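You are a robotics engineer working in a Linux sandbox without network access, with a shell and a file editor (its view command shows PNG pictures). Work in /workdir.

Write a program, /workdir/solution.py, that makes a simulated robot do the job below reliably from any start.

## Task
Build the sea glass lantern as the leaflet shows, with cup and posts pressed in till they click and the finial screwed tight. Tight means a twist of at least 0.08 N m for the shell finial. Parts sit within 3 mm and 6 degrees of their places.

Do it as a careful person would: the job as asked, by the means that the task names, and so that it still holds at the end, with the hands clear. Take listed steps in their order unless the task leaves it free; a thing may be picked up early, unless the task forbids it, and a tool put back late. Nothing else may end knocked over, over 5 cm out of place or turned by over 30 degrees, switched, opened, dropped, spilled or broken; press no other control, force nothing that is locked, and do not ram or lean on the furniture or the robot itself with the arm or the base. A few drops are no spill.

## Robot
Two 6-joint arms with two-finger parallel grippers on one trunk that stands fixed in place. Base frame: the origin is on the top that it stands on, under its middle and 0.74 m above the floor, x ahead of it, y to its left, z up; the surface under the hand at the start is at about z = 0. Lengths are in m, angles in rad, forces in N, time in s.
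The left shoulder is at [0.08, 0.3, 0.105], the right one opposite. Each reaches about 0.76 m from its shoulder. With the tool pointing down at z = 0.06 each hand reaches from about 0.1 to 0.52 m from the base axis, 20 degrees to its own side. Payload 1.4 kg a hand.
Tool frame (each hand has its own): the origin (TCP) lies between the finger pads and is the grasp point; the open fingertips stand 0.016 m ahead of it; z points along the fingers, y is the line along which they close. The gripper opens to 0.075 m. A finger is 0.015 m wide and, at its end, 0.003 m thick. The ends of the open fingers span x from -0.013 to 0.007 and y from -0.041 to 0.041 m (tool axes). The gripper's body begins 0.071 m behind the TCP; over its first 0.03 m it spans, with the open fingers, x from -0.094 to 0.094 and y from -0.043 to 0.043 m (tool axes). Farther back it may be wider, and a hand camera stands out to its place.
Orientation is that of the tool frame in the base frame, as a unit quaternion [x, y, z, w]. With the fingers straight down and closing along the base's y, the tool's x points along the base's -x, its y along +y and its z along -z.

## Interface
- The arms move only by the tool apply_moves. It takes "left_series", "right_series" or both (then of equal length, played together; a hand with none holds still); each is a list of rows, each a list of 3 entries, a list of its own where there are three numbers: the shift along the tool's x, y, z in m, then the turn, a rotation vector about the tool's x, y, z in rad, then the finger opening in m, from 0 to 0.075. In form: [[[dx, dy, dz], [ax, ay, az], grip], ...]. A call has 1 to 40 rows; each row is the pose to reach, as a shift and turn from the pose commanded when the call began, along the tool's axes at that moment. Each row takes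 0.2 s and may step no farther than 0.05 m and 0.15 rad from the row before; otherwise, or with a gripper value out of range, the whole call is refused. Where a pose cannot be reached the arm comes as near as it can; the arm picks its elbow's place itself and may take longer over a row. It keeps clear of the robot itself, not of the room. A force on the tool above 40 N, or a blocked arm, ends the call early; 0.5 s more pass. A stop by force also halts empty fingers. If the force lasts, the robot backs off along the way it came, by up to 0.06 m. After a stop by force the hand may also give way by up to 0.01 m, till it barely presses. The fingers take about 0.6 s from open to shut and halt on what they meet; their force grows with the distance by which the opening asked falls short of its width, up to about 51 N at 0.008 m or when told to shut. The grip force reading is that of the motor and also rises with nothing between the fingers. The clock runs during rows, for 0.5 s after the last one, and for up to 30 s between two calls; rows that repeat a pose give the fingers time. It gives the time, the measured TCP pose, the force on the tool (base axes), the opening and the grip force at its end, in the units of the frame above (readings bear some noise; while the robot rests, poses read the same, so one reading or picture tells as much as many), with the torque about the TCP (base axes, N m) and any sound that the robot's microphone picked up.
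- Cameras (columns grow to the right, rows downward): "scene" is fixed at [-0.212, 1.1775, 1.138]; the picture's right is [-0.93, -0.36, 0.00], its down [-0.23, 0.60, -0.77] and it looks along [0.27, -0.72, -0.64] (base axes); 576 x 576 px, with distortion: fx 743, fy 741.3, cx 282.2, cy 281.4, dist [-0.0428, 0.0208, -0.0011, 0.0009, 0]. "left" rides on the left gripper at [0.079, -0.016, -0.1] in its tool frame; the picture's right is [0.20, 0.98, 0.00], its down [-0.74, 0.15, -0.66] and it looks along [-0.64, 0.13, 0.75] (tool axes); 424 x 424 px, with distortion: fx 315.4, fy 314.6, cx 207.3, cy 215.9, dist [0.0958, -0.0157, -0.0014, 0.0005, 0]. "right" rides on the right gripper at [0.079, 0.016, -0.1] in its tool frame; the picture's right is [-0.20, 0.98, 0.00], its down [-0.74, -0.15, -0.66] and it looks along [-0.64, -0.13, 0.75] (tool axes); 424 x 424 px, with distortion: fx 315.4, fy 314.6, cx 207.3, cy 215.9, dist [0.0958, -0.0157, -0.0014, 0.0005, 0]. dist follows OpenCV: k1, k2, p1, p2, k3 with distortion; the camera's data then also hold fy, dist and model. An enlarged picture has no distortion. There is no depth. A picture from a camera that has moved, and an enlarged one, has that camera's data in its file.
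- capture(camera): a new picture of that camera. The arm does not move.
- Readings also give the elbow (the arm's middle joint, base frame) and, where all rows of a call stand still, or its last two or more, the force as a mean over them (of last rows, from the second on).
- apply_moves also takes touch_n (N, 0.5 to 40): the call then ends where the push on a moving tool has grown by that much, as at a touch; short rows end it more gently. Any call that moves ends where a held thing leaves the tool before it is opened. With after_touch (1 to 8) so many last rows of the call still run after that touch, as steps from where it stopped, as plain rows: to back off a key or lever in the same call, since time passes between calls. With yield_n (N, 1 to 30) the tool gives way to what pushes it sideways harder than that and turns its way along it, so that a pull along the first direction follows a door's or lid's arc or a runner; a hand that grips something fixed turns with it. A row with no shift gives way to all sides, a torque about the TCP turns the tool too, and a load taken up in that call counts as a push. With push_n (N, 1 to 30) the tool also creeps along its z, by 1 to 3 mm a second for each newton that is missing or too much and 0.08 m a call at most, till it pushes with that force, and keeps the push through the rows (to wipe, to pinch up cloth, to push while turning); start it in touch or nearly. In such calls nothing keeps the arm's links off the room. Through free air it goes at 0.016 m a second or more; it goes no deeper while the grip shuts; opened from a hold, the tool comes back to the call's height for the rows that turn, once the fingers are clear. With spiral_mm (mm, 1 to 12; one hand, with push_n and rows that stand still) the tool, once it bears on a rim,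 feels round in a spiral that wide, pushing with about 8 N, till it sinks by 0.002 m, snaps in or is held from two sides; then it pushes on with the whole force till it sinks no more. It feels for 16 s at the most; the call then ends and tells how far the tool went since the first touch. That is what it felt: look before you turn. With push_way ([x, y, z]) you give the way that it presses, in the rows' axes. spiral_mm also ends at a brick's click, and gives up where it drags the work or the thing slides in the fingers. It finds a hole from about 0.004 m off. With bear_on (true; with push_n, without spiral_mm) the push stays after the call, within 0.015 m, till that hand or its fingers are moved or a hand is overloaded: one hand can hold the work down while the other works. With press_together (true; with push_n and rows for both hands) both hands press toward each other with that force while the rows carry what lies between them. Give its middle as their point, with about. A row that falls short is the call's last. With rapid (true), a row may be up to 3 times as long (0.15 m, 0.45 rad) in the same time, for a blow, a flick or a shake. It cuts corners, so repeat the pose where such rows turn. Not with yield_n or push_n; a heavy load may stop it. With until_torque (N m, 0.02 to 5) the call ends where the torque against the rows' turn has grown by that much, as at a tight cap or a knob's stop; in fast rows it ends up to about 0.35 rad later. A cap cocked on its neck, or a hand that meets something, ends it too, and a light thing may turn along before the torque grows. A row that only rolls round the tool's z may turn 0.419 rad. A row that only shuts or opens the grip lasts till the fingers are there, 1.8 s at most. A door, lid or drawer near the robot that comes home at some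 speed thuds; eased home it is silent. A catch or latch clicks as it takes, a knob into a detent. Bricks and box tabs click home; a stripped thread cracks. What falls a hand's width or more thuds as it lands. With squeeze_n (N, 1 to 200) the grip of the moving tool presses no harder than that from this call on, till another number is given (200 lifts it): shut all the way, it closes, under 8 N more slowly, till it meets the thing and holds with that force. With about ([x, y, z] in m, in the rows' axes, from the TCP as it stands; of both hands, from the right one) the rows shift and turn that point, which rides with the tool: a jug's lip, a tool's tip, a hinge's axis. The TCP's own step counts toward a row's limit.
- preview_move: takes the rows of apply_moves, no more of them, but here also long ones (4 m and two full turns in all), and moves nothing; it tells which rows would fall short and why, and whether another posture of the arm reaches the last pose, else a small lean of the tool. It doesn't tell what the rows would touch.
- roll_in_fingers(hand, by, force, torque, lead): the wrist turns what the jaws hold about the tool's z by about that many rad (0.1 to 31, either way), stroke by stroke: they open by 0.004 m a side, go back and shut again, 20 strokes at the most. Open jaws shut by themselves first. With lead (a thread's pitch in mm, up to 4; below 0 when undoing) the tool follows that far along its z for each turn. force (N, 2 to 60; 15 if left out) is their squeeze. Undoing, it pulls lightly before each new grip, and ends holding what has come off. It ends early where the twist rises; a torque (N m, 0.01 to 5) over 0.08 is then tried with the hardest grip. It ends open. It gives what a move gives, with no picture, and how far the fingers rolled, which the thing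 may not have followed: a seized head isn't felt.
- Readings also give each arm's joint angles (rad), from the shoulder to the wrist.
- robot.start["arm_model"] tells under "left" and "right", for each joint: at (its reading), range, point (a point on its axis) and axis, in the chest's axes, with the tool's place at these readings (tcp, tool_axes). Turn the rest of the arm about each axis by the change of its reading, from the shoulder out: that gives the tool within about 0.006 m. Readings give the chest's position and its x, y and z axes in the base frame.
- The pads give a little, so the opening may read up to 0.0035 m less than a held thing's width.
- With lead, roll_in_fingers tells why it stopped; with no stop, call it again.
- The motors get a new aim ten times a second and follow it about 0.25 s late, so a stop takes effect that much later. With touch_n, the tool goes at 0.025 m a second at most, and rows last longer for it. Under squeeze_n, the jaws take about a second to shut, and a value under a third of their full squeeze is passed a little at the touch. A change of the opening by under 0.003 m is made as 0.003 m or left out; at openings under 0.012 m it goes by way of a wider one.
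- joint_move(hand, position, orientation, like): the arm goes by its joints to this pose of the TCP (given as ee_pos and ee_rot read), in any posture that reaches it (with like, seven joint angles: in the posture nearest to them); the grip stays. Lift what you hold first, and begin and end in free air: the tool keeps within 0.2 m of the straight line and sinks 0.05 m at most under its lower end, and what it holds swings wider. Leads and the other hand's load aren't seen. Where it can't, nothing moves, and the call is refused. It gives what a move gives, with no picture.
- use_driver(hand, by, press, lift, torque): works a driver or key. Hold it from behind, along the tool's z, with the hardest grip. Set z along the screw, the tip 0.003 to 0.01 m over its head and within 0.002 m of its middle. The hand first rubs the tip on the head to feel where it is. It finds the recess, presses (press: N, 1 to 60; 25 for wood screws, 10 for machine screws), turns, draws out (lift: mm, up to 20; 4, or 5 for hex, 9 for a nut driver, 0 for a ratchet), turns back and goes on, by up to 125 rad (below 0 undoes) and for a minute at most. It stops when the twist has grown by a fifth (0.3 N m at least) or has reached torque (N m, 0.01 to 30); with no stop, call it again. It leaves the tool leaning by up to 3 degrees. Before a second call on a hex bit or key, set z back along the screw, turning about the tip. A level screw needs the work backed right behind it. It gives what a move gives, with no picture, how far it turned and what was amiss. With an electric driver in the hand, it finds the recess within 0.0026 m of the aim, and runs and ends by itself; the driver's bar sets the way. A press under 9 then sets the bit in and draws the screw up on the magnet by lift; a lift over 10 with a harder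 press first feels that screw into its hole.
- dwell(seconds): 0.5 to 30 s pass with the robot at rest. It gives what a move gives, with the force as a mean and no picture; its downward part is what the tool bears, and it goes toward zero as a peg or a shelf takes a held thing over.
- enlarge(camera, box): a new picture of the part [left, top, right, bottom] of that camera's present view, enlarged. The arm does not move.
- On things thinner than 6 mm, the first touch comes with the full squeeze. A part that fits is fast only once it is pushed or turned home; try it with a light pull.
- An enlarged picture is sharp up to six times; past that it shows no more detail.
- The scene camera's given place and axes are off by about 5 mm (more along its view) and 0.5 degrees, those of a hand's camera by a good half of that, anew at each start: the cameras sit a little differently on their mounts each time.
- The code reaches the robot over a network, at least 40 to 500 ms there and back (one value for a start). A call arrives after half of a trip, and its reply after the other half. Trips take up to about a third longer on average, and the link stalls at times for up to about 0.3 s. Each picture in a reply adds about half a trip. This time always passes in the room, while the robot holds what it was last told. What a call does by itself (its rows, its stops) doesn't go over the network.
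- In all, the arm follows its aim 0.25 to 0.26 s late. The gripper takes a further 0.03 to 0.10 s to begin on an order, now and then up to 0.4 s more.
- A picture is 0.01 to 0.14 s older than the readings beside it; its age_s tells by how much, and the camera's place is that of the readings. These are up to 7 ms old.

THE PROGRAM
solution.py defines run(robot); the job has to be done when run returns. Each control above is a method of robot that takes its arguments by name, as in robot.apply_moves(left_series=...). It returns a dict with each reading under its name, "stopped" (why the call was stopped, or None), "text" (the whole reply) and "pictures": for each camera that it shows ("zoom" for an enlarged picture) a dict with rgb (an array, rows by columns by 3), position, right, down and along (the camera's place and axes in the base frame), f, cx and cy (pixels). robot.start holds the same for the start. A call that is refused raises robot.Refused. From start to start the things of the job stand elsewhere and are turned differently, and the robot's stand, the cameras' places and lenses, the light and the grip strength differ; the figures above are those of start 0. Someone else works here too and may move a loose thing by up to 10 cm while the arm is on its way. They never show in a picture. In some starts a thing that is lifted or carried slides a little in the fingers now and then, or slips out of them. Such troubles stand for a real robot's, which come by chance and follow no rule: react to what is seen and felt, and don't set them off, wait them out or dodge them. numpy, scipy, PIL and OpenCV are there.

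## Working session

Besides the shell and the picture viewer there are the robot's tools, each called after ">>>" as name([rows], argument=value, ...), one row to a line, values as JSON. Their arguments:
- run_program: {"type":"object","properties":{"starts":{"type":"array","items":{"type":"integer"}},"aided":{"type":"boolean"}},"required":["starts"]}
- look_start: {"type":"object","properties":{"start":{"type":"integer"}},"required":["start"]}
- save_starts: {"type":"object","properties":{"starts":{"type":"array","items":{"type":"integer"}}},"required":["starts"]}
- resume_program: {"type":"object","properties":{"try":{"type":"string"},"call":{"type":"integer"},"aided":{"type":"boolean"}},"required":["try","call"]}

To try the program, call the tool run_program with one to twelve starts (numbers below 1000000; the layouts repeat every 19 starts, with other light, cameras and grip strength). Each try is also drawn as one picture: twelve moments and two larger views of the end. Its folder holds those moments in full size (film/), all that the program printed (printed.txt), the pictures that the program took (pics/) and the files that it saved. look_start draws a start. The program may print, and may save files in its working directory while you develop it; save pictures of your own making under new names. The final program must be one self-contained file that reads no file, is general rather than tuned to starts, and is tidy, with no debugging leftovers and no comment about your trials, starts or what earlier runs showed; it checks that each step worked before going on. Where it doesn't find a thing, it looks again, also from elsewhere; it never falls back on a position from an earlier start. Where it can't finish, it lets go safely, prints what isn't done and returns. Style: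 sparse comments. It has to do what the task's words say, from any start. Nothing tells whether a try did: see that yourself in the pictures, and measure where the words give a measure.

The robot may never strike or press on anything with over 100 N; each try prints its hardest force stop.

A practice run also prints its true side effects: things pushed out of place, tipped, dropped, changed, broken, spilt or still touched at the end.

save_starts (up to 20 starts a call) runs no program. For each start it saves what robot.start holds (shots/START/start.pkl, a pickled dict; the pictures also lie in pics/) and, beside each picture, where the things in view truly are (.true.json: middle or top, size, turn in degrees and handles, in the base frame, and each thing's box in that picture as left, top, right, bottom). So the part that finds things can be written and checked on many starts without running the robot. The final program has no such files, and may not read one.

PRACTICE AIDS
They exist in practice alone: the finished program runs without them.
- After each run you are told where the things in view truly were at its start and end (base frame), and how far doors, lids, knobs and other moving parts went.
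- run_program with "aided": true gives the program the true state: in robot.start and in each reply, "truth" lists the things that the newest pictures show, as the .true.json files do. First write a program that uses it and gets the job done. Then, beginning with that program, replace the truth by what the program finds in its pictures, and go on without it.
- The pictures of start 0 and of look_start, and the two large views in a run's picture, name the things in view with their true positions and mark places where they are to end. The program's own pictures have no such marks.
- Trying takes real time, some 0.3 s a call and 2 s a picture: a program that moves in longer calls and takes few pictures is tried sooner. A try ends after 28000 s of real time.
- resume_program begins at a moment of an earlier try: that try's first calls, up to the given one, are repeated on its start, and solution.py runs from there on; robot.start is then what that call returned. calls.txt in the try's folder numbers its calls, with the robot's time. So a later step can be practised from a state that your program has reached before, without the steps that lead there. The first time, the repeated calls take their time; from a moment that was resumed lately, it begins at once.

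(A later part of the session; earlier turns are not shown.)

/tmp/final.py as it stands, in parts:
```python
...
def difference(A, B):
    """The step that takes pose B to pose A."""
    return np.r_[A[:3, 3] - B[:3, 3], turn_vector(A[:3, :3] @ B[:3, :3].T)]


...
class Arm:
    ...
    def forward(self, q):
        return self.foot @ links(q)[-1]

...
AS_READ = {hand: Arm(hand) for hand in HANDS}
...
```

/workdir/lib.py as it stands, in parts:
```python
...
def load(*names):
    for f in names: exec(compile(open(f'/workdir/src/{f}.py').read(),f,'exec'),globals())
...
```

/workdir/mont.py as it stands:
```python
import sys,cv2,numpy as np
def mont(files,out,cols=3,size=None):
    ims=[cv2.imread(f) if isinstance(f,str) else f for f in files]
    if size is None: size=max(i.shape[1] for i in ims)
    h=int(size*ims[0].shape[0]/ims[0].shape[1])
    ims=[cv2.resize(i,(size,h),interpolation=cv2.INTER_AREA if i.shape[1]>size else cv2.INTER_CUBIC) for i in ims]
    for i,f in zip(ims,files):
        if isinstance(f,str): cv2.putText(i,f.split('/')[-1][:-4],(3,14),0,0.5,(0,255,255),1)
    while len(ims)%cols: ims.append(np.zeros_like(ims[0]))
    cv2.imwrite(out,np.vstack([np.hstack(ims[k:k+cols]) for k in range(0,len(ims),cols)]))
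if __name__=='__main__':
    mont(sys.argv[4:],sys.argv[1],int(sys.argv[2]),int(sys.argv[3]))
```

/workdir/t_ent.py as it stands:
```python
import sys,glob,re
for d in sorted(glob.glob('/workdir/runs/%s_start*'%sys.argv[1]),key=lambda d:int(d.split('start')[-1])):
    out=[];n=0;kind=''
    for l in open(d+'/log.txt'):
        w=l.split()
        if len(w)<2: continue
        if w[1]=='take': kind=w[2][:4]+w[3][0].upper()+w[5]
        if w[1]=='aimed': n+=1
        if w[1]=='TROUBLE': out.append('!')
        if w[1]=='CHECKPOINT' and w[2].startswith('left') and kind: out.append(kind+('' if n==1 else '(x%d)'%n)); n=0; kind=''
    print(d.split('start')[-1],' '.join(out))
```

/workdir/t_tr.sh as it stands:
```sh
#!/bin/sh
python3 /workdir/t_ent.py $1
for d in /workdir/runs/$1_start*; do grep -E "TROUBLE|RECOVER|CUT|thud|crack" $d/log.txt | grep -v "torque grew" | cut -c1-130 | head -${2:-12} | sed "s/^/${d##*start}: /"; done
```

```bash
cd /workdir; sh t_tr.sh 038 30
```

```text
97 cupR0(x2) candR5 postL15 postL15 postL20 postL25 paneR36 paneR41 paneR36 paneR36 framL20 roofR40 finiR25
98 cupL0 candL5 postL15 postL15 postL15(x2) postL15 paneR31 paneR31 paneR31 paneR36 ! framL15 roofL25 finiR15
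99 cupR10 candL10 postL15 postL15 postL20 postL20 paneR36 ! paneR46 paneR26 paneR31 framL20 roofR30(x2) finiR20
100 cupR5 candL10 postL10 postL10 postL20 postL20 paneR26 paneR31 paneR36 ! paneR46 framL20 roofR30 finiR45
101 cupR10 ! candL10 postL15 postL15 postL15 postL20 ! paneR31(x2) ! paneR46 paneR26(x2) paneR36 framL20 roofL30 finiR25
102 cupL10 candL25 postL15 postL15 postL20 postL25 paneR36 paneR41 paneR31 paneR36 framL20 roofR40 finiR15
103 cupR10 candL15 postL15 postL20 postL20 postL30 paneR31 paneR41 paneR31 paneR41 framL25 roofR35 finiR35
104 cupR0 candR10 postL20 postL30 postR45(x3) ! ! ! ! ! ! !
105 cupR10 candL10 postL10 postL15 postL15 postL20 paneR31 paneR46 paneR36 paneR46 framL20 roofR35 finiR15
106 cupR10 candL10 postL15 postL20 postL20 postL25 paneR36 paneR51 paneR36 paneR46 framL25 roofR35 finiR30
107 cupR0 candL15 postL15 postL20 postL25 postL55 paneR26 paneR36 ! paneR31(x2) paneR41 framL25 roofL35 finiR15
108 cupL5 candR5 postL15 postL15(x2) postL15 postL20 paneR26 paneR36 paneR31 paneR41 framL20 roofL30 finiR21
100:  707 TROUBLE the pane was not where it should be
100:  707 RECOVER pane right [ 0.38 -0.36  0.04]
101:    1    call 1 left CUT out of reach left hand out of reach, approached as far as the arm can: row 2 (row 2: joint 4 at its end (1
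101:  191 TROUBLE the candle was not where it should be
101:  191 RECOVER candle None [0.19 0.22 0.  ]
101:  549 TROUBLE the pane stuck in its grooves
101:  639    call 225 right CUT out of reach right hand out of reach, approached as far as the arm can: row 19 (row 19: joint 4 at its 
101:  639 TROUBLE the right arm was stopped on its way
104:  597    call 194 left CUT stopped in row 3 (left hand): the arm was blocked; the commanded pose is now the measured one stops so f
104:  602 TROUBLE the post did not click
104:  639    call 207 left CUT stopped in row 3 (left hand): the arm was blocked; the commanded pose is now the measured one stops so f
104:  643 TROUBLE the post did not click
104:  678    call 220 left CUT stopped in row 3 (left hand): the arm was blocked; the commanded pose is now the measured one stops so f
104:  682 TROUBLE the post did not click
104:  757    call 248 left CUT stopped in row 3 (left hand): the arm was blocked; the commanded pose is now the measured one stops so f
104:  760 TROUBLE the post did not click
104:  797    call 263 left CUT stopped in row 3 (left hand): the arm was blocked; the commanded pose is now the measured one stops so f
104:  800 TROUBLE the post did not click
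104:  837    call 278 left CUT stopped in row 3 (left hand): the arm was blocked; the commanded pose is now the measured one stops so f
104:  840 TROUBLE the post did not click
104:  896    call 301 left CUT stopped in row 3 (left hand): the arm was blocked; the commanded pose is now the measured one stops so f
104:  899 TROUBLE the post did not click
107:  721 TROUBLE the pane stuck in its grooves
98:  776 TROUBLE the frame was not where it should be
98:  776 RECOVER frame None [0.22 0.35 0.  ]
99:  668    call 197 right CUT out of reach right hand out of reach, approached as far as the arm can: row 18 (row 18: joint 4 at its 
99:  668 TROUBLE the right arm was stopped on its way
```

```bash
cd /workdir && grep -v "  see " runs/038_start104/log.txt | awk '/take post/{c++} c>=3' | head -120 | cut -c1-260
```

```text
 371 take post right tilt 45 [0.89 0.88 0.85 0.67 0.29 0.28] 
 385    miss [-0.48  0.47  0.5   0.    0.55  1.86] gap 19.2 53.3
 388    hover [ 0.49 -0.42  2.29  0.57 -0.36 -0.39] tilt 45 [0.73]
 397    sight right [True, True] [ -3.35  -0.45  31.76   9.68  24.81 -12.3 ] +-1.79
 404    sight right [None, True] [ -2.24  -0.81  31.27   5.39   5.29 -15.66] +-0.93
 406    sight left [True, True] [ -1.1   -0.6   32.4    7.21  10.71 -12.06] +-0.30
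 412    sight right [True, True] [-1.78  0.51 16.86 -1.43  1.97  4.25] +-0.38
 414    sight left [True, True] [-0.97  0.4  17.04 -2.28  0.9   6.26] +-0.08
 416    aimed [ 0.38  0.43 15.7   0.59  0.83 -2.08]
 418    down to 12.0 [ 0.8   0.3  13.58  7.64 -3.72 -2.72] [-0.1, 2.9, 1.9]
 420    down to 8.0 [ 0.87  0.1  12.98 -0.51 -7.86  6.2 ] [-1.7, -1.2, 6.8]
 422    down to 4.0 [  7.53   0.75  12.56  -2.83 -33.97  -5.97] [-3.3, -1.1, 10.7]
 430    sight right [True, True] [-8.77 -0.51 21.83 -5.45 84.84 -0.17] +-0.86
 431    sight left [True, True] [-8.18 -0.59 23.19 -4.92 92.44  0.9 ] +-0.12
 438    sight right [None, True] [ 0.7   0.13 19.11 -3.46 -6.33  1.79] +-1.18
 439    sight left [True, True] [ 0.56  0.5  18.79 -2.89 -5.    3.61] +-0.75
 452    aimed [-0.56 -0.   14.85 -2.3   1.51  0.01]
 454    down to 12.0 [ 0.57  0.32 14.36 -2.48 -1.19  0.73] [-2.2, 0.5, 4.1]
 457    down to 8.0 [  4.48   0.86  14.1   -0.93 -18.24   2.71] [-2.3, 1.6, 7.8]
 464    sight right [None, True] [-5.42  0.19 18.09 -2.   50.   -0.09] +-1.49
 466    sight left [True, True] [-4.77  0.67 18.33 -0.19 50.77  0.77] +-0.93
 480    aimed [-1.41 -1.27 14.65  0.04  6.7  -3.53]
 482    down to 12.0 [-0.13 -0.68 12.41 -0.78  2.49 -1.28] [-0.2, -1.9, 1.9]
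 484    down to 8.0 [-0.43 -0.36  7.87 -3.59  0.91  4.1 ] [0.6, -0.6, 1.9]
 486    down to 4.0 [ 0.11 -0.4   2.67 -1.19  0.86 -1.68] [-0.1, 1.3, 2.0]
 489    down to 0.0 [ 0.47 -0.1   2.27  1.42 -1.82 -2.96] [-2.0, 1.2, 6.8]
 495    press 10 [-2.2, -0.2, 14.3] False
 498    call 161 right  None heard: snap
 498    press 17 [-3.5, -1.4, 20.9] True
 502    seated [  2.19  -1.11   0.64   0.2  -16.82   1.08] [-6.6, -0.8, 6.1]
 508    verify [ 0.07 -0.04  0.45  0.29  3.17 -4.15]
 508 CHECKPOINT left8 call 251
 508 take post left tilt 55 [-0.11 -0.19  2.35  0.05 -0.14 -0.1 ] 
 519    miss [-1.49 -0.1   0.14  7.07 -4.75 -2.6 ] gap 19.2 53.0
 523    hover [-1.11  0.4   1.53  0.31 -0.42 -0.29] tilt 55 [0.96]
 536    sight left [True, True] [-5.2   3.27 31.94 31.84 -0.63 -6.45] +-2.81
 538    sight left [True, True] [-4.97  5.54 31.8  47.19 -2.63  1.54] +-1.90
 545    sight left [True, None] [ 3.2   2.23 15.53  2.04 -1.28  9.76] +-2.01
 553    aimed [ 0.17  0.66 15.13  1.97  3.8   5.78]
 555    down to 12.0 [-0.2  -0.07 13.63 -2.24 -0.73 -1.54] [1.0, 0.6, 3.0]
 558    down to 8.0 [ 0.58 -2.18 13.27 -9.18 -4.94 -4.16] [1.1, 0.2, 3.4]
 566    sight left [True, True] [-0.47  3.83 18.11 21.31  7.24 -7.57] +-4.81
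 568    sight right [True, True] [ -0.55  -1.57  19.97 -22.1    7.42  -7.35] +-0.27
 573    sight left [True, True] [ 1.46  1.09 17.9   3.52 -4.29  1.35] +-1.04
 574    sight right [True, True] [ 1.37  0.8  18.03  3.61 -4.19  0.8 ] +-0.26
 579    aimed [-0.29  0.18 13.92 -1.78  5.13  0.56]
 581    down to 12.0 [ 0.42  0.37 11.76 -1.72 -0.01  0.31] [0.4, -1.2, 0.8]
 584    down to 8.0 [ 0.32  0.5   7.94 -3.5  -1.78 -0.31] [0.7, -0.7, 0.9]
 586    down to 4.0 [ 0.23  0.33  2.13  1.01 -0.65 -0.09] [0.1, -0.4, 2.5]
 588    down to 0.0 [-0.12 -0.17  2.01  1.   -1.02 -0.36] [0.5, 2.0, 2.7]
 594    press 10 [0.7, 0.9, 14.8] False
 597    call 194 left CUT stopped in row 3 (left hand): the arm was blocked; the commanded pose is now the measured one stops so far: 1 / stopped in row 3 (left hand): the arm was blocked; the commanded pose is now the measured one
 602 TROUBLE the post did not click
 602 CHECKPOINT trouble291 call 291
 602    hover [-1.11  0.4   1.54  0.3  -0.43 -0.28] tilt 56 [0.97]
 605    anchored [  7.32 -13.69  -5.14 -20.49  -8.66   3.23]
 607    sight left [True, True] [-3.75  6.93 23.63 23.97 22.34  3.02] +-2.68
 608    sight right [True, True] [-3.5   5.59 24.17 17.76 20.59  2.39] +-0.24
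 614    sight left [True, True] [ 0.35 -1.11 17.72 -3.08 -6.27 -0.29] +-0.98
 615    sight right [True, True] [ 0.44 -1.31 18.84 -3.95 -6.79  0.01] +-0.24
 620    aimed [-0.01  0.59 14.35  1.5   4.76  1.38]
 622    down to 12.0 [ 0.63  0.16 11.22 -0.78 -0.97  2.61] [2.9, -2.8, 0.7]
 624    down to 8.0 [ 0.22  0.19  8.95 -1.52 -2.99 -1.23] [0.4, -1.0, 1.6]
 627    down to 4.0 [-1.13  0.02  3.24 -0.65  1.61 -3.46] [1.8, -2.3, 2.9]
 629    down to 0.0 [-0.14 -0.6   2.48 -2.78 -0.02  2.07] [-0.3, 2.6, 2.2]
 635    press 10 [-0.2, 1.2, 14.4] False
 639    call 207 left CUT stopped in row 3 (left hand): the arm was blocked; the commanded pose is now the measured one stops so far: 2 / stopped in row 3 (left hand): the arm was blocked; the commanded pose is now the measured one
 643 TROUBLE the post did not click
 643 CHECKPOINT trouble309 call 309
 643    hover [-1.11  0.4   1.53  0.31 -0.42 -0.29] tilt 55 [0.96]
 646    anchored [ -1.23 -18.58  -7.73 -22.52  -7.18   8.48]
 647    sight left [True, True] [-0.05  5.96 20.98 25.61  8.79  9.95] +-3.65
 649    sight right [True, True] [ 0.11  4.18 21.29 15.08  7.77  9.  ] +-0.24
 654    sight left [True, True] [ 0.44  0.67 17.66 -0.16 -2.34  8.83] +-0.45
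 656    sight right [True, True] [ 0.51  0.57 19.43 -1.6  -3.08  6.6 ] +-0.22
 660    aimed [-0.3   0.33 14.09  1.99  2.48 -4.67]
 662    down to 12.0 [-0.12 -0.05 10.23  0.27  2.64  3.13] [-1.2, 3.1, -0.8]
 664    down to 8.0 [-0.37 -0.16  9.72 -0.29  1.77 -0.84] [0.3, 0.6, 2.0]
 667    down to 4.0 [ 0.06 -0.09  3.82 -1.81 -0.04  0.2 ] [1.7, -1.8, 2.0]
 669    down to 0.0 [ 0.13 -0.62  2.57 -6.37 -1.79 -0.54] [2.0, -3.0, 3.8]
 674    press 10 [0.1, 1.2, 13.7] False
 678    call 220 left CUT stopped in row 3 (left hand): the arm was blocked; the commanded pose is now the measured one stops so far: 3 / stopped in row 3 (left hand): the arm was blocked; the commanded pose is now the measured one
 682 TROUBLE the post did not click
 682 CHECKPOINT trouble327 call 327
 682    hover [-1.11  0.41  1.51  0.35 -0.42 -0.31] tilt 54 [0.94]
 685    anchored [ -1.49 -16.76  -7.55 -10.69  -8.07   2.02]
 686    sight left [True, True] [-1.69  2.67 24.61 12.01 13.57  2.21] +-3.39
 688    sight right [True, True] [-1.67  0.4  24.88 -2.05 13.55 -0.46] +-0.24
 693    sight left [True, True] [ 1.71  0.75 17.84 -3.61 -6.19  9.11] +-0.43
 694    sight right [True, True] [ 1.55  0.92 17.8  -2.74 -6.36  5.49] +-0.22
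 700    aimed [ 0.01  0.28 15.95  1.47  3.13 -0.44]
 702    down to 12.0 [ 0.43 -0.54 13.45 -3.37 -1.23  0.34] [1.3, -3.2, 1.3]
 704    down to 8.0 [ 0.29 -0.85 12.84 -3.41 -1.63  0.02] [1.4, -1.1, 5.1]
 707    down to 4.0 [  0.25  -4.22  12.55 -18.67  -3.78  -2.56] [1.1, 0.5, 6.0]
 711    sight left [True, True] [ 0.33  2.75 20.14 13.51  1.38  9.67] +-4.36
 713    sight right [True, True] [ 0.3   5.73 22.85 41.12 -0.46  2.94] +-0.28
 719    sight left [True, True] [ 0.41  1.24 17.01  3.06  3.03  5.29] +-1.02
 720    sight right [True, True] [ 0.26  1.42 16.62  4.69  2.69  1.87] +-0.24
 724    aimed [-0.13  0.28 16.87  1.35 -0.41  2.01]
 726    down to 12.0 [-0.71 -2.   14.94 -8.22 -0.67  0.67] [0.9, 1.3, 2.7]
 729    down to 8.0 [ -0.49  -1.94  14.79 -14.25   2.97  -4.73] [0.0, -0.5, 5.9]
 735    sight left [True, True] [ 1.74  2.53 17.24  9.7  -6.98  3.78] +-4.31
 737    sight right [True, True] [ 1.43  1.58 16.62  8.03 -7.47 -3.17] +-0.26
 739    aimed [-0.29  0.09 14.9  -1.51 -4.82 -8.4 ]
 741    down to 12.0 [-0.09  0.05 11.54 -2.58 -0.08  2.99] [1.1, -1.0, 1.9]
 744    down to 8.0 [-0.08  0.6   9.91 -0.64 -4.46 -3.44] [1.1, 0.0, 2.2]
 746    down to 4.0 [-0.3   0.13  3.93 -0.54 -2.86 -5.07] [-0.7, 0.7, 1.1]
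 749    down to 0.0 [-0.01 -0.33  2.89 -3.68 -0.58  5.22] [0.7, 2.2, 3.5]
 753    press 10 [0.3, 1.4, 15.2] False
 757    call 248 left CUT stopped in row 3 (left hand): the arm was blocked; the commanded pose is now the measured one stops so far: 4 / stopped in row 3 (left hand): the arm was blocked; the commanded pose is now the measured one
 760 TROUBLE the post did not click
 760 CHECKPOINT trouble366 call 366
 760    hover [-1.1   0.4   1.55  0.29 -0.45 -0.3 ] tilt 56 [0.98]
 764    anchored [  3.69 -18.98 -11.84 -12.65  -3.54   5.03]
 765    sight left [True, True] [-3.15  6.65 19.8  27.69 26.12  3.37] +-3.75
 767    sight right [True, True] [-3.1   4.8  19.98  6.28 24.94 -3.33] +-0.22
 771    again base 0.68 n53 s1 False
 771    sight left [False, True] [-0.2   0.32 18.24  0.62 -2.34  4.51] +-1.12
 772    sight right [True, True] [ 0.48  0.24 19.52 -0.37 -4.46  0.74] +-0.40
 780    aimed [ 0.46  0.09 15.3   1.39 -0.25  2.61]
```

View /workdir/runs/038_start104/film.png

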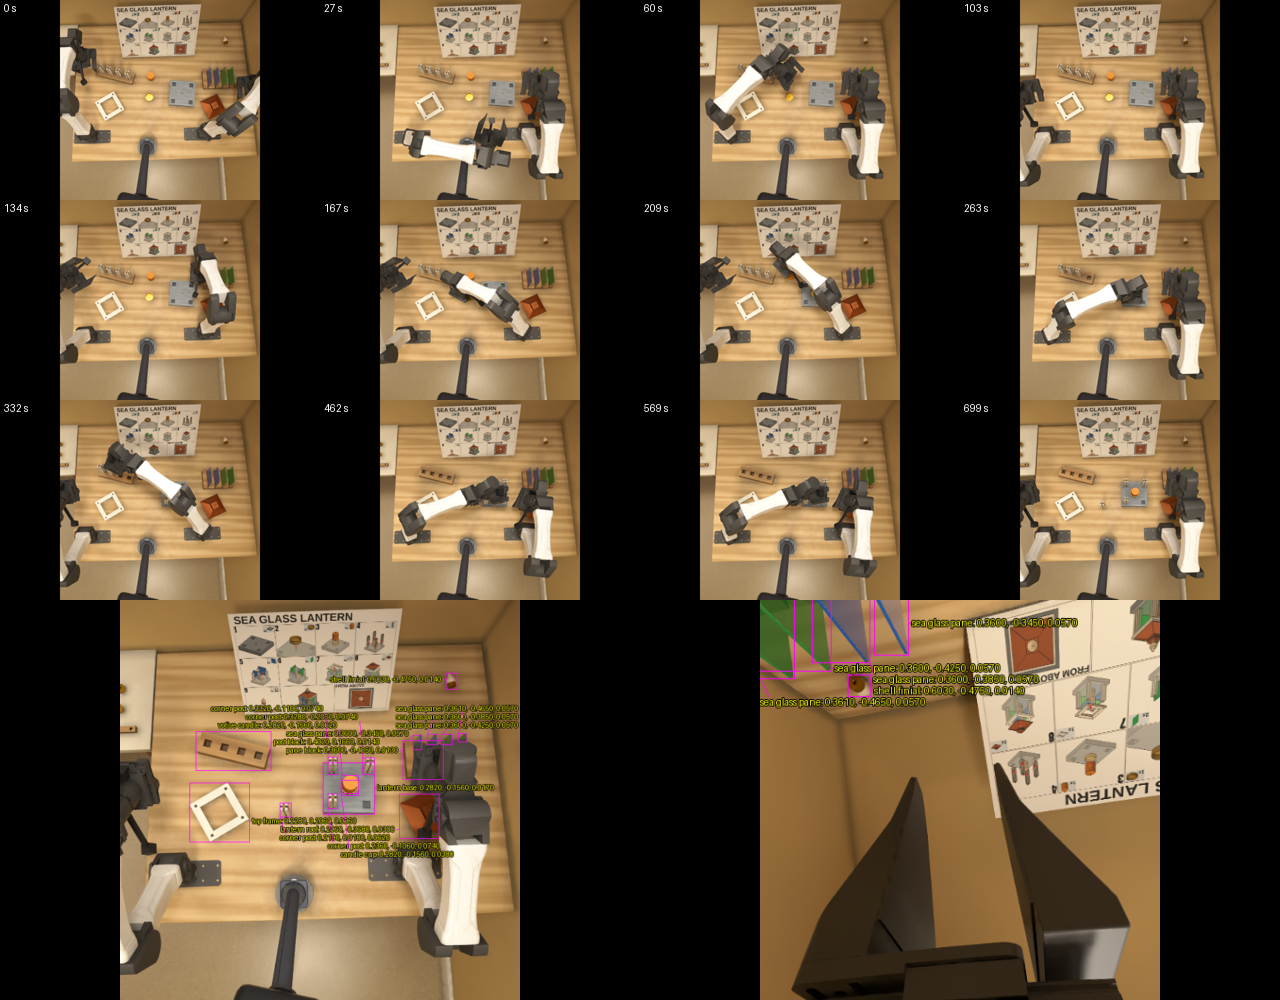

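```bash
cd /workdir && cat t_calls.py; cat > t_press.py <<'EOF'
from lib import *
import sys
C=pickle.load(open(glob.glob('runs/'+sys.argv[1])[0]+'/calls.pkl','rb'))
for k in range(int(sys.argv[2]),int(sys.argv[3])):
    c=C[k]; A=AS_READ[c['hand']]; d=difference(A.forward(c['aim']),A.forward(c['q']))
    print(k+1,c['hand'],'%.1f'%c['clock'],'z %.1f'%(A.forward(c['q'])[2,3]*1000),'lead',(d*1000).round(1),'dq',((c['aim']-c['q'])*1000).round(0),c['F'],c['M'],c['text'].split('\n')[0][:100])
EOF
python3 t_press.py 038_start104 157 164;  python3 t_press.py 038_start104 189 197; python3 -c "
import pickle
C=pickle.load(open('runs/038_start104/calls.pkl','rb')); print(C[193]['text'])"; sed -n 286,292p runs/038_start104/calls.txt | cut -c1-600; grep -l "was blocked" runs/03*/log.txt runs/029*/log.txt
```

```text
import sys
exec(open('lib.py').read())
np.set_printoptions(precision=1,suppress=True,linewidth=170)
C=pickle.load(open(glob.glob('runs/'+sys.argv[1])[0]+'/calls.pkl','rb'))
for i in range(int(sys.argv[2]),min(int(sys.argv[3])+1,len(C)+1)):
    c=C[i-1]; h=c['hand']; T=AS_READ[h].forward(c['q'])
    print(i,h[0],'t%.0f'%c['clock'],T[:3,3]*1000,'lag',difference(AS_READ[h].forward(c['aim']),T)*1000,'F',np.array(c['F']),'M',np.array(c['M'])*10,'gap %.1f'%(c['gap']*1000),c['options'] or '')
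158 right 407.5 z 96.9 lead [-1.4 -0.5 -6.5  4.1 10.2  1. ] dq [ -5.   5.  18. -15.  10.  -3.] [-2.0, 1.2, 6.8] [-0.13, 0.3, -0.04] clock: 407.5
159 right 408.9 z 96.8 lead [ -2.3  -1.2 -11.6  -4.1  19.9   3.6] dq [ -5.  14.  28. -23.  11.   1.] [-2.0, 1.0, 7.8] [-0.07, 0.34, -0.01] clock: 408.9
160 right 410.4 z 91.9 lead [-42.  -17.8 -50.9 -90.7 222.9  21.3] dq [ -3.  40.  65. 135.  42.  -4.] [-2.2, -0.2, 14.3] [0.01, 0.22, 0.0] clock: 410.4
161 right 411.8 z 86.5 lead [ -69.4  -30.4  -69.6 -140.7  352.9   29.1] dq [ -8.  63.  87. 228.  69.  -5.] [-3.5, -1.4, 20.9] [-0.01, -0.08, 0.09] clock: 411.8
162 right 413.8 z 95.3 lead [ -2.1  -0.8 -10.1  -5.9  30.6   2.6] dq [-6. 22. 11. -3. 14. -2.] [-6.6, -0.8, 6.1] [0.01, -0.3, -0.06] clock: 413.8
163 right 415.2 z 91.0 lead [-1.6 -0.7 -5.8  1.2 17.1  1.8] dq [-6.  8.  9. -2. 13. -2.] [0.6, 0.5, 1.1] [-0.03, -0.03, -0.02] clock: 415.2
164 right 418.0 z 129.8 lead [  0.   -0.9   5.    3.3 -11.8  -8.8] dq [  5.  -8. -11.  12. -13.  -7.] [1.0, -1.3, -2.4] [0.05, -0.03, 0.06] clock: 418.0
190 left 474.4 z 113.5 lead [-1.  -0.1 -7.7 14.9 -4.1 -4.2] dq [-4. 13.  3. -1.  7. -8.] [0.1, -0.4, 2.5] [0.1, 0.1, -0.05] clock: 474.4
191 left 475.8 z 113.4 lead [ -1.1   0.4 -10.8  14.1   5.5   3.2] dq [ -3.  14.  15. -15.   6.   3.] [0.5, 2.0, 2.7] [0.17, 0.03, -0.01] clock: 475.8
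192 left 477.2 z 113.4 lead [ -3.7   1.2 -14.4  21.8  14.8  -6.2] dq [ -4.  19.  17. -10.  -4.   2.] [1.4, -0.3, 6.3] [0.34, -0.02, 0.06] clock: 477.2
193 left 478.8 z 109.6 lead [-20.5  45.4 -81.7 276.9 121.5  16.6] dq [ -4.  85.  56. 158.  22.   8.] [0.7, 0.9, 14.8] [0.16, -0.05, 0.01] clock: 478.8
194 left 480.7 z 113.0 lead [0. 0. 0. 0. 0. 0.] dq [0. 0. 0. 0. 0. 0.] [1.4, -0.9, 1.4] [0.07, 0.11, 0.05] clock: 480.7
195 left 482.8 z 128.4 lead [  3.4  -5.4  20.3 -51.5  -9.3   3.9] dq [  5. -18. -21. -16. -10.  11.] [0.1, 1.2, -3.4] [-0.06, -0.01, -0.01] clock: 482.8
196 left 484.4 z 133.6 lead [  4.7  -4.8  15.5 -48.   -2.7   6.9] dq [  9. -12. -13. -25. -14.  14.] [-0.4, -0.2, -0.1] [0.01, -0.01, -0.03] clock: 484.4
197 left 488.7 z 133.8 lead [-1.  -2.1 -3.9 -2.  -7.4 -4.8] dq [ -5.   6.   9. -18.   4.  -5.] [0.3, 0.7, 1.6] [0.03, 0.06, 0.05] clock: 488.7
clock: 480.7
left_ee_pos: [0.2406, -0.1923, 0.113]
left_ee_rot: [0.646, 0.604, -0.337, 0.322]
left_force: [1.4, -0.9, 1.4]
left_ft_torque: [0.07, 0.11, 0.05]
left_finger_gap: 0.0192
left_grasp_force: 53.5
left_joint angles: [1.115, 0.389, 0.0, 1.663, 0.183, 1.155, -0.318]
left_elbow: [0.113, 0.192, 0.3489]
right_ee_pos: [0.1889, -0.2593, 0.1094]
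right_ee_rot: [0.184, 0.966, 0.149, 0.099]
right_force: [-0.5, 0.6, 0.0]
right_ft_torque: [-0.03, -0.01, -0.03]
right_finger_gap: 0.036
right_grasp_force: 0.0
right_joint angles: [-0.14, -0.641, 0.0, 2.347, 1.215, 1.285, 0.269]
right_elbow: [-0.0769, -0.2808, 0.317]
left joints allow a turn about the tool's z of: [1.745, -2.443]
chest position: [-0.0002, -0.0, 0.1051]
chest axes: [[1.0, 0.0, 0.0], [0.0, 1.0, 0.0], [0.0, 0.0, 1.0]]
stops so far: 1
stopped in row 3 (left hand): the arm was blocked; the commanded pose is now the measured one
286 474.4 s apply_moves
287 475.8 s apply_moves
288 477.2 s apply_moves
289 478.8 s apply_moves
290 480.7 s apply_moves
291 482.8 s apply_moves
292 484.4 s apply_moves
runs/032_start77/log.txt
runs/033_start77/log.txt
runs/034_start77/log.txt
runs/035_start91/log.txt
runs/038_start104/log.txt
runs/029_start66/log.txt
runs/029_start71/log.txt
```

```bash
cd /workdir && cat > t_lean.py <<'EOF'
from lib import *
rows=[]
for run in sorted(glob.glob('runs/029_*')+glob.glob('runs/032_*')+glob.glob('runs/035_*')+glob.glob('runs/038_*')):
    C=pickle.load(open(run+'/calls.pkl','rb'))
    for k,c in enumerate(C):
        A=AS_READ[c['hand']]; d=difference(A.forward(c['aim']),A.forward(c['q']))
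        if 'was blocked' in c['text']:
            p=C[k-1]; d=difference(A.forward(p['aim']),A.forward(p['q']))
            print('BLOCKED',run[5:],k+1,'before: lead %.0f rot %.0f dq %.0f F %.1f'%(np.linalg.norm(d[:3])*1000,np.linalg.norm(d[3:])*1000,np.abs(p['aim']-p['q']).max()*1000,p['F'][2]),'snap' in c['text'], re.findall(r'row \d+',c['text'])[:1])
        elif np.linalg.norm(d[:3])>0.03 or 'snap' in c['text']: rows.append((np.linalg.norm(d[:3])*1000,np.linalg.norm(d[3:])*1000,np.abs(c['aim']-c['q']).max()*1000,c['F'][2],'snap' in c['text'],run[5:]))
rows.sort(reverse=True)
for r in rows[:12]: print('%.0f %.0f %.0f %.1f'%r[:4],r[4:])
f=np.array([r[3] for r in rows if r[4]]); print('F at snap',np.histogram(f,np.arange(0,50,4)))
f=np.array([r[3] for r in rows if not r[4]]); print('F without snap',np.histogram(f,np.arange(0,50,4)))
EOF
OMP_NUM_THREADS=1 python3 t_lean.py; cat runs/03[258]_*/log.txt | grep "   press .* True" | awk '{print $3}' | sort | uniq -c; for d in runs/03[258]_*; do echo -n "${d##*_start}: "; grep "   press .* True" $d/log.txt | awk '{printf $3" "}'; echo -n "| "; done
```

```text
BLOCKED 029_start66 182 before: lead 94 rot 287 dq 137 F 13.4 True ['row 3']
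BLOCKED 029_start71 228 before: lead 123 rot 403 dq 190 F 17.8 True ['row 3']
BLOCKED 032_start77 160 before: lead 126 rot 404 dq 187 F 18.3 True ['row 3']
BLOCKED 035_start91 158 before: lead 119 rot 392 dq 187 F 18.6 True ['row 3']
BLOCKED 038_start104 194 before: lead 96 rot 303 dq 158 F 14.8 False ['row 3']
BLOCKED 038_start104 207 before: lead 95 rot 291 dq 144 F 14.4 False ['row 3']
BLOCKED 038_start104 220 before: lead 93 rot 289 dq 145 F 13.7 False ['row 3']
BLOCKED 038_start104 248 before: lead 96 rot 290 dq 138 F 15.2 False ['row 3']
BLOCKED 038_start104 263 before: lead 93 rot 285 dq 137 F 14.2 False ['row 3']
BLOCKED 038_start104 278 before: lead 92 rot 284 dq 140 F 15.3 False ['row 3']
BLOCKED 038_start104 301 before: lead 94 rot 287 dq 132 F 15.0 False ['row 3']
126 410 195 20.3 (True, '032_start74')
126 404 187 18.3 (False, '032_start77')
123 403 190 17.8 (False, '029_start71')
119 392 187 18.6 (False, '035_start91')
119 385 174 19.3 (True, '035_start90')
105 344 139 23.3 (True, '038_start97')
103 352 137 19.6 (True, '029_start69')
103 346 143 22.1 (True, '038_start104')
103 381 228 20.9 (True, '038_start104')
101 334 147 23.4 (True, '032_start74')
96 290 138 15.2 (False, '038_start104')
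96 303 158 14.8 (False, '038_start104')
F at snap (array([ 0,  0, 11, 61, 85, 67, 11,  0,  0,  0,  0,  0]), array([ 0,  4,  8, 12, 16, 20, 24, 28, 32, 36, 40, 44, 48]))
F without snap (array([26, 10, 28, 97, 41,  2,  0,  0,  0,  0,  0,  0]), array([ 0,  4,  8, 12, 16, 20, 24, 28, 32, 36, 40, 44, 48]))
     56 10
    103 17
     18 24
73: 17 10 10 17 17 | 74: 17 10 24 10 17 | 75: 17 10 10 10 24 | 76: 17 10 17 17 10 | 77: 17 10 24 24 | 78: 17 17 24 17 10 | 79: 17 10 17 17 17 | 80: 17 17 24 10 17 | 81: 17 17 10 10 17 | 82: 17 17 17 10 10 | 83: 17 10 17 17 10 | 84: 17 17 10 24 10 | 85: 17 10 10 17 10 | 86: 17 17 17 24 17 | 87: 17 10 17 17 10 | 88: 17 10 10 24 10 | 89: 17 17 10 17 17 | 90: 24 17 17 17 17 | 91: 17 10 17 10 | 92: 17 17 17 17 17 | 93: 17 10 17 24 10 | 94: 17 17 17 24 17 | 95: 17 17 10 17 10 | 96: 17 24 10 10 10 | 100: 17 10 17 17 17 | 101: 17 10 10 17 10 | 102: 17 10 17 17 10 | 103: 17 10 10 17 17 | 104: 17 10 24 17 | 105: 17 24 17 10 17 | 106: 17 17 10 10 10 | 107: 17 10 24 17 10 | 108: 17 17 10 17 17 | 97: 17 17 17 17 24 | 98: 17 17 17 17 10 | 99: 17 24 17 17 17 | 
```

```bash
cd /workdir && for s in 99 100 101 107; do echo "== $s"; grep -v "  see " runs/038_start$s/log.txt | grep -B16 -A14 -E "TROUBLE the (pane|right)" | cut -c1-220; done
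```

```text
== 99
 602    down to 98.0 [-0.1   0.65 97.51  2.58 -1.72  6.51] [1.8, 2.2, 2.0]
 606    down to 93.0 [ 0.35 -0.39 92.09 -1.34 -3.22  2.21] [0.8, 1.1, 0.9]
 609    down to 88.0 [ 0.12  0.06 88.09 -0.25 -0.81 -0.79] [1.5, 1.4, 1.5]
 613    down to 66.1 [-0.09 -0.12 65.89 -1.02  2.04 -6.07] [2.4, 1.8, 1.8]
 617    down to 44.0 [-0.18 -0.42 43.32 -3.66  1.82 -0.11] [2.4, 1.9, 1.6]
 622    down to 22.0 [ 0.17 -0.58 21.62  0.3  -2.57 -0.02] [0.8, 2.2, 0.5]
 626    down to 0.0 [-0.35 -0.21  1.24  1.2  -1.39 -2.79] [1.4, -0.3, 3.3]
 629    seated [-0.3   0.15  1.04  2.06 -2.21  1.78] [-1.4, -3.5, 4.7]
 637    verify [ 0.13 -0.06 -0.74  2.14  0.22  2.16]
 637 CHECKPOINT left6 call 290
 637 take pane right tilt 46 [ 0.23  0.02  2.13  0.23 -0.18 -0.19] 
 651    miss [ 2.62 -0.58 -0.05  0.31  7.13 -2.64] gap 2.4 56.9
 659    again pane 0.88 n145 s22 True
 659    hold True [  -2.63    0.39    3.03   20.41 -227.47  -43.67] 0.0024
 659    hover [0.68 0.24 1.13 1.57 0.55 1.09] tilt 33 [-0.07 -0.1  -0.13 -0.15]
 668    call 197 right CUT out of reach right hand out of reach, approached as far as the arm can: row 18 (row 18: joint 4 at its end (1 is at the shoulder); short by 0.005 m and 0.035 rad)
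 668 TROUBLE the right arm was stopped on its way
 668 CHECKPOINT trouble302 call 302
 671 regrip [0.18 0.18 0.  ]
 684    anchored [-0.95  5.32  4.11 -6.89 -4.47 -8.32]
 710    touched [-1.59  3.48  1.32 13.09 -4.99  6.43] [0.7, 2.3, 0.5] 0.0024
 726    hold True [  2.93  -2.3  -11.4  -28.95  -7.98 -21.59] 0.0024
 726    hover [0.63 0.1  1.35 1.35 0.73 1.05] tilt 45 [0.21 0.19 0.17 0.15]
 733    sight right [None, True] [ -0.89  -2.48 140.62  -5.48   2.7   -7.06] +-1.42
 740    again pane 0.97 n112 s3 True
 740    sight right [None, True] [ -0.58  -5.31 128.55  -8.04   3.41 -13.49] +-2.32
 742    again pane 1.00 n114 s5 True
 742    sight left [True, True] [  1.16 -17.94 136.75  -1.    13.7  -35.42] +-3.13
 750    sight right [True, True] [ -2.53   1.01 113.36 -18.71  -8.74  -6.2 ] +-0.75
 752    sight left [True, True] [ -2.35   0.49 112.97 -19.73  -9.79  -5.63] +-0.28
 756    aimed [  0.25  -0.12 110.73  -0.56   1.04   1.1 ]
== 100
 652    down to 108.0 [  0.06  -1.1  108.03  -0.5    1.57  -6.32] [1.4, 2.1, 0.9]
 654    down to 103.0 [ -0.18  -0.32 102.85  -1.15  -1.55   4.13] [1.5, 0.7, 1.3]
 656    down to 98.0 [-0.17 -0.33 98.87 -2.58 -0.44  3.03] [1.6, 1.2, 1.9]
 658    down to 93.0 [ 0.17  0.07 92.18 -5.89  2.03  3.29] [3.0, 1.0, 1.7]
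 661    down to 88.0 [ 0.27 -0.49 87.55  0.71  1.33 -2.1 ] [-0.1, 2.1, 0.7]
 666    down to 65.7 [-0.16 -0.22 66.71 -0.47  1.27 -2.47] [2.0, 2.1, 2.4]
 670    down to 43.8 [ 0.99 -0.72 43.8  -3.01 -2.07 -1.76] [2.0, 1.5, 1.1]
 675    down to 21.9 [ 0.36 -0.61 22.97 -0.89  1.8  -5.34] [1.9, 1.4, 1.5]
 680    down to 0.0 [ 0.02  0.08  1.77  1.1  -1.3   2.63] [1.4, -0.3, 2.3]
 682    seated [ 0.32  0.31  1.68  1.3  -3.56 -1.25] [2.3, -0.3, 6.7]
 689    verify [ 0.08  0.18  1.77 -0.07 -0.08  2.09]
 689 CHECKPOINT left4 call 330
 689 take pane right tilt 46 [-0.2  -0.23  2.35  0.24  0.02  0.02] 
 699    miss [ 1.07 -0.21  0.73  3.75  3.69  1.58] gap 2.4 50.0
 707    again pane 0.85 n123 s3 True
 707    hold True [ 8.21 -0.3  13.34 -3.46 17.49  1.96] 0.0024
 707 TROUBLE the pane was not where it should be
 707 CHECKPOINT trouble339 call 339
 707 RECOVER pane right [ 0.38 -0.36  0.04]
 713 regrip [ 0.42 -0.1   0.  ]
 740    touched [ -4.16  -3.15 -11.86 -16.86  15.94  -2.34] [-0.2, -0.7, -1.4] 0.0024
 751    again pane 0.99 n136 s0 True
 751    hold True [ 0.92 -0.03  3.56 -1.04 17.66  1.72] 0.0024
 751    hover [0.61 0.16 1.24 1.45 0.78 1.15] tilt 47 [0.1  0.08 0.06 0.03]
 757    sight right [None, True] [  0.1   -2.39 139.19  -4.9    8.21  -5.06] +-1.74
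 758    sight scene [True, True] [  0.18  -3.31 139.2    0.38   6.83  -3.63] +-0.49
 760    sight left [True, True] [  0.49  -3.48 138.46  -0.05   6.63  -3.33] +-0.29
 766    sight right [True, True] [  0.19   0.68 114.48   3.25  -1.34  -1.24] +-0.65
 768    sight scene [True, True] [  0.29   0.94 114.8    3.93  -2.94   1.86] +-0.20
 773    aimed [ -0.36  -0.26 112.35  -2.46  -1.12   4.78]
 775    down to 108.0 [  0.43   0.39 107.73  -1.3    1.51   1.18] [3.3, 1.1, 1.8]
== 101
 484    hold True [-0.74  0.23 -0.26  1.05 10.87  5.41] 0.0023
 484    hover [0.98 0.28 1.02 1.5  0.45 0.88] tilt 31 [0.12 0.1  0.07 0.04]
 498    sight right [True, True] [ -1.03  -3.16 140.15 -15.12   1.7   -8.73] +-1.57
 505    sight right [True, True] [ -1.01  -1.74 140.13 -10.38   3.45  -4.45] +-0.95
 507    again pane 0.97 n148 s7 True
 507    sight left [True, True] [  5.54  -2.91 137.22  -3.73 -48.22 -31.45] +-1.71
 514    sight right [True, True] [ -7.02  -1.1  113.31 -10.63  59.7   34.27] +-0.35
 517    again pane 0.86 n153 s7 True
 517    sight left [True, True] [ -3.71  -1.35 110.85 -15.27  35.21  21.6 ] +-1.37
 529    aimed [ -0.03  -0.57 109.29  -8.29   4.36  -3.4 ]
 531    down to 108.0 [ -1.95  -0.89 106.44 -10.22   7.19   1.93] [3.8, 2.0, 2.1]
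 533    down to 103.0 [ -0.87   0.01 102.38   1.99   0.23   4.03] [2.2, 3.4, 3.2]
 535    down to 98.0 [-0.5  -0.69 99.01  0.08 -0.18 -3.74] [3.3, 4.5, 2.9]
 537    down to 93.0 [-0.4   1.28 97.45 12.13 -3.25  2.21] [3.5, 2.5, 4.0]
 540    down to 88.0 [-0.97  2.09 96.41 23.34 -5.93  3.5 ] [-1.3, -1.3, 6.6]
 544    down to 72.3 [ -1.29   3.06  95.13  49.16 -19.69   4.51] [0.6, -1.7, 13.1]
 549 TROUBLE the pane stuck in its grooves
 549 CHECKPOINT trouble295 call 295
 550    hold True [-1.68 -0.11  1.07 -3.42 16.35  9.29] 0.0023
 550    hover [0.97 0.27 1.05 1.49 0.45 0.89] tilt 32 [0.13 0.11 0.08 0.06]
 554    sight right [True, True] [ -1.48  -1.75 140.21 -12.48   4.6    1.32] +-1.56
 557    again pane 0.92 n161 s4 True
 557    sight left [True, True] [  3.63  -2.58 138.26   6.73 -33.35 -20.51] +-1.80
 568    sight right [True, True] [ -1.24  -2.17 141.76   9.14   7.54   4.73] +-0.26
 569    sight scene [True, True] [ -1.4   -2.28 141.8   11.09   4.69   7.01] +-0.24
 571    sight left [True, True] [ -1.5   -2.28 141.98  11.6    5.5    5.36] +-0.20
 577    sight right [True, True] [ -2.27  -1.04 113.56  -5.09   2.18   4.82] +-0.26
 579    sight scene [True, True] [ -2.18  -0.89 113.44  -5.05   2.77   5.74] +-0.21
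 580    sight left [True, True] [ -2.13  -1.01 113.42  -2.49   4.23   4.64] +-0.15
 582    aimed [ -0.2   -0.28 112.36  -0.34   0.62   0.33]
 584    down to 108.0 [  0.29   0.47 106.49  -1.83   2.25  -2.36] [2.6, 3.0, 2.3]
 586    down to 103.0 [  0.45  -1.23 103.11  -0.81  -3.15  -2.25] [1.2, 2.9, 2.5]
 588    down to 98.0 [ 0.47 -1.32 96.55 -1.24 -0.44 -1.69] [2.7, 2.5, 2.3]
 590    down to 93.0 [-0.63  0.15 92.67 -0.79 -0.6   2.17] [3.1, 1.3, 1.7]
 592    down to 88.0 [-0.58 -0.17 88.01 -5.09  3.74 -0.58] [1.4, 1.9, 2.4]
 596    down to 66.0 [-0.83  0.18 62.49 -8.48  4.93 -0.27] [4.8, 3.5, 3.3]
 600    down to 44.0 [-0.71 -0.43 41.05 -9.68  3.67  3.84] [1.7, 2.5, 1.7]
 604    down to 22.0 [ -1.49   0.06  19.91 -10.14   6.26   2.79] [2.7, 2.7, 0.4]
 608    down to 0.0 [-1.36 -0.75  0.74 -5.72  4.37 -2.55] [2.1, 2.3, 3.0]
 610    seated [-0.24  0.35  0.43  1.68 -0.99  1.47] [1.1, 1.2, 2.8]
 616    verify [0.01 0.04 1.69 1.21 2.17 1.99]
 616 CHECKPOINT left6 call 323
 616 take pane right tilt 46 [ 0.44  0.14  1.98  0.44 -0.55 -0.65] 
 628    miss [ 0.25  0.16 -0.1   3.97  1.15 -2.18] gap 2.3 49.9
 633    hold True [   1.78    0.48   10.83    4.09 -141.13  -14.71] 0.0022
 633    hover [0.81 0.8  0.24 1.79 0.6  1.01] tilt 38 [-0.33 -0.33 -0.33 -0.33]
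 639    call 225 right CUT out of reach right hand out of reach, approached as far as the arm can: row 19 (row 19: joint 4 at its end (1 is at the shoulder); short by 0.008 m and 0.052 rad)
 639 TROUBLE the right arm was stopped on its way
 639 CHECKPOINT trouble334 call 334
 642 regrip [ 0.42 -0.06  0.  ]
 648    anchored [ -4.22   5.9  -11.87 -23.46  -3.94  -6.46]
 663    touched [-2.54 -2.32  8.43 -3.15  2.24 -1.73] [-3.4, -2.8, -1.3] 0.0022
 675    hold True [  6.56   0.03 -11.73  -2.88   0.48   7.64] 0.0023
 675    hover [0.81 0.58 0.69 1.46 0.71 0.97] tilt 46 [0.19 0.16 0.12 0.09]
 682    sight right [None, True] [  2.46  -0.28 140.99  -8.79  -5.94  -7.8 ] +-1.65
 683    sight scene [True, True] [  1.65  -1.81 142.01   2.95  -4.79  -6.54] +-0.93
 688    sight right [None, True] [  1.53  -1.44 142.08   3.68  -4.88  -6.03] +-0.89
 690    sight scene [True, True] [  1.53  -1.55 142.1    3.11  -4.91  -5.52] +-0.84
 691    sight left [True, True] [  2.28  -2.47 140.9    1.23  -6.27  -7.75] +-0.22
 699    sight right [True, True] [ -0.52   0.02 110.92  -6.56  10.1    1.64] +-0.70
 700    sight scene [True, True] [ -0.46  -0.12 110.93  -6.38   9.33   2.6 ] +-0.26
 702    sight left [True, True] [ -0.58  -0.05 110.97  -6.96   9.02   1.28] +-0.17
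== 107
 655    hold True [ 0.75 -0.22 -0.32 -0.83 -1.45  1.16] 0.0023
 655    hover [0.74 0.14 1.19 1.43 0.38 0.74] tilt 31 [0.17 0.15 0.12 0.1 ]
 663    sight right [True, True] [ -0.41  -2.98 143.   -11.63   3.94  -6.64] +-1.17
 665    sight scene [True, True] [ -0.47  -4.2  143.86  -9.93   1.84  -1.13] +-0.35
 667    sight left [True, True] [ -0.45  -4.26 143.85  -9.92   2.27  -1.33] +-0.27
 674    sight right [True, True] [ -0.98  -1.54 113.76  -1.12  11.83  -8.11] +-0.32
 676    sight scene [True, True] [ -0.92  -1.67 113.73  -2.43  11.92  -5.38] +-0.20
 678    sight left [True, True] [ -0.89  -1.74 113.72  -2.46  12.06  -5.42] +-0.19
 691    aimed [ -0.46  -0.15 111.47  -3.86  -1.23   5.62]
 693    down to 108.0 [ -0.56  -0.86 105.95  -3.28   4.12  -5.12] [2.8, 2.4, 2.5]
 696    down to 103.0 [ -0.16  -1.53 102.05  -3.35   9.77  -2.14] [2.0, 1.1, 2.7]
 698    down to 98.0 [-0.01 -1.41 96.48 -6.38  2.89 -6.27] [4.7, 1.6, 2.1]
 701    down to 93.0 [-0.48 -1.48 93.35 -3.69 -1.27 -0.12] [0.2, -0.6, 0.5]
 704    down to 88.0 [-0.76 -1.49 88.78 -6.38  1.42  0.68] [2.2, 1.2, 1.6]
 709    down to 66.6 [-0.29 -1.32 66.72 -3.76 -0.37  0.56] [2.2, 2.8, 2.6]
 714    down to 44.4 [  0.91   0.8   64.9   24.55 -31.47  -5.08] [1.3, 0.3, 11.8]
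 721 TROUBLE the pane stuck in its grooves
 721 CHECKPOINT trouble351 call 351
 723    hold True [  4.96  -0.26   3.43  -3.64 -27.26  -0.76] 0.0023
 723    hover [0.76 0.18 1.11 1.48 0.35 0.72] tilt 29 [0.12 0.1  0.07 0.05]
 726    sight right [True, True] [ -1.27  -1.27 141.52  -2.62   1.03   1.54] +-1.24
 728    sight scene [True, True] [ -1.35  -2.31 142.28  -2.24  -0.71   5.38] +-0.34
 730    sight left [True, True] [ -1.4   -2.35 142.33  -2.65  -0.15   4.36] +-0.26
 737    sight right [True, True] [ -0.83  -0.46 112.36  -4.37   1.66   1.69] +-0.32
 739    sight scene [True, True] [ -0.78  -0.65 112.58  -2.98   1.38   3.95] +-0.19
 741    sight left [True, True] [ -0.8   -0.7  112.62  -3.39   1.36   3.38] +-0.18
 752    aimed [  0.42   0.93 110.67  -0.01   2.95   1.29]
 754    down to 108.0 [  0.36  -1.66 106.37  -7.5    5.05  -1.06] [2.9, 3.1, 2.0]
 756    down to 103.0 [ -0.52   0.25 103.18  -4.22   0.28  -1.82] [4.2, 0.2, 2.5]
 759    down to 98.0 [-1.08  0.19 98.9   0.27 -2.67 -0.75] [3.1, 2.7, 2.9]
 761    down to 93.0 [ 0.01 -0.81 92.84 -2.87 -2.82  0.77] [2.1, 2.3, 2.7]
```

```bash
cd /workdir && for s in 99 100 101; do echo "== $s"; grep -B3 -E "hold " runs/038_start$s/log.txt | grep -E "see|again|hold" | cut -c1-120; done; cat sv2.py
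```

```text
== 99
 548    see 93 right pane block 0.97 n401 s3 OK
 562    see 94 right pane 1.00 n147 s0 OK
 562    hold True [ 2.72  0.04 -1.25  1.25  8.75 -0.98] 0.0024
 657    see 104 right pane 0.86 n148 s18 NO
 659    again pane 0.88 n145 s22 True
 659    hold True [  -2.63    0.39    3.03   20.41 -227.47  -43.67] 0.0024
 726    see 107 right pane 0.90 n145 s12 OK
 726    hold True [  2.93  -2.3  -11.4  -28.95  -7.98 -21.59] 0.0024
 797    see 116 right pane block 0.99 n355 s1 OK
 806    see 117 right pane 1.00 n154 s0 OK
 806    hold True [ 1.59 -0.1   2.49 -1.65 10.82  2.19] 0.0024
 882    see 126 right pane block 0.98 n228 s1 OK
 893    see 127 right pane 0.99 n150 s0 OK
 893    hold True [ 0.48 -0.18  1.2  -1.74 12.84  3.01] 0.0024
== 100
 440    see 67 right pane block 0.96 n544 s5 OK
 451    see 68 right pane 1.00 n157 s0 OK
 451    hold True [ 1.05  0.07  0.9  -0.69 18.8   2.79] 0.0024
 514    see 76 right pane block 0.98 n289 s1 OK
 522    see 77 right pane 1.00 n155 s0 OK
 522    hold True [-0.14  0.14 -0.4  -0.73  5.97  2.35] 0.0024
 609    see 87 right pane 0.78 n180 s6 NO
 609    again pane 0.99 n151 s0 True
 609    hold True [ 0.01 -0.05  0.65 -1.54 12.47  2.35] 0.0024
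 704    see 98 right pane 0.68 n154 s12 NO
 707    again pane 0.85 n123 s3 True
 707    hold True [ 8.21 -0.3  13.34 -3.46 17.49  1.96] 0.0024
 751    see 101 right pane 0.77 n141 s2 NO
 751    again pane 0.99 n136 s0 True
 751    hold True [ 0.92 -0.03  3.56 -1.04 17.66  1.72] 0.0024
== 101
 474    see 87 right pane block 0.99 n556 s2 OK
 484    see 88 right pane 1.00 n155 s0 OK
 484    hold True [-0.74  0.23 -0.26  1.05 10.87  5.41] 0.0023
 550    see 94 right pane 0.99 n155 s2 OK
 550    hold True [-1.68 -0.11  1.07 -3.42 16.35  9.29] 0.0023
 623    see 106 right pane block 0.98 n271 s1 OK
 633    see 107 right pane 0.88 n136 s8 OK
 633    hold True [   1.78    0.48   10.83    4.09 -141.13  -14.71] 0.0022
 675    see 110 right pane 1.00 n137 s3 OK
 675    hold True [  6.56   0.03 -11.73  -2.88   0.48   7.64] 0.0023
 743    see 122 right pane block 0.98 n353 s1 OK
 752    see 123 right pane 1.00 n158 s0 OK
 752    hold True [ 0.12  0.19  1.03 -2.71  3.45  5.09] 0.0023
 836    see 139 right pane block 0.99 n224 s1 OK
 843    see 140 right pane 1.00 n148 s0 OK
 843    hold True [ 0.18  0.15  0.28 -0.83  6.28  5.65] 0.0023
import sys,glob,cv2,os
from mont import mont
ims=[]
for a in sys.argv[4:]:
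    s,idx=a.split(':')
    for i in idx.split(','):
        r=[int(i)] if '-' not in i else range(int(i.split('-')[0]),int(i.split('-')[1])+1)
        for i in r:
            f=f'runs/{sys.argv[1]}_start{s}/s{i:03d}.jpg'
            if os.path.exists(f):
                im=cv2.imread(f); cv2.putText(im,'s'+s,(3,32),0,0.5,(0,255,255),1); ims.append(im)
mont(ims,'pics/v.png',int(sys.argv[2]),int(sys.argv[3]))
```

```bash
cd /workdir && python3 sv2.py 038 4 450 99:104-107 100:98-101 101:107-110
```

```text
(no output)
```

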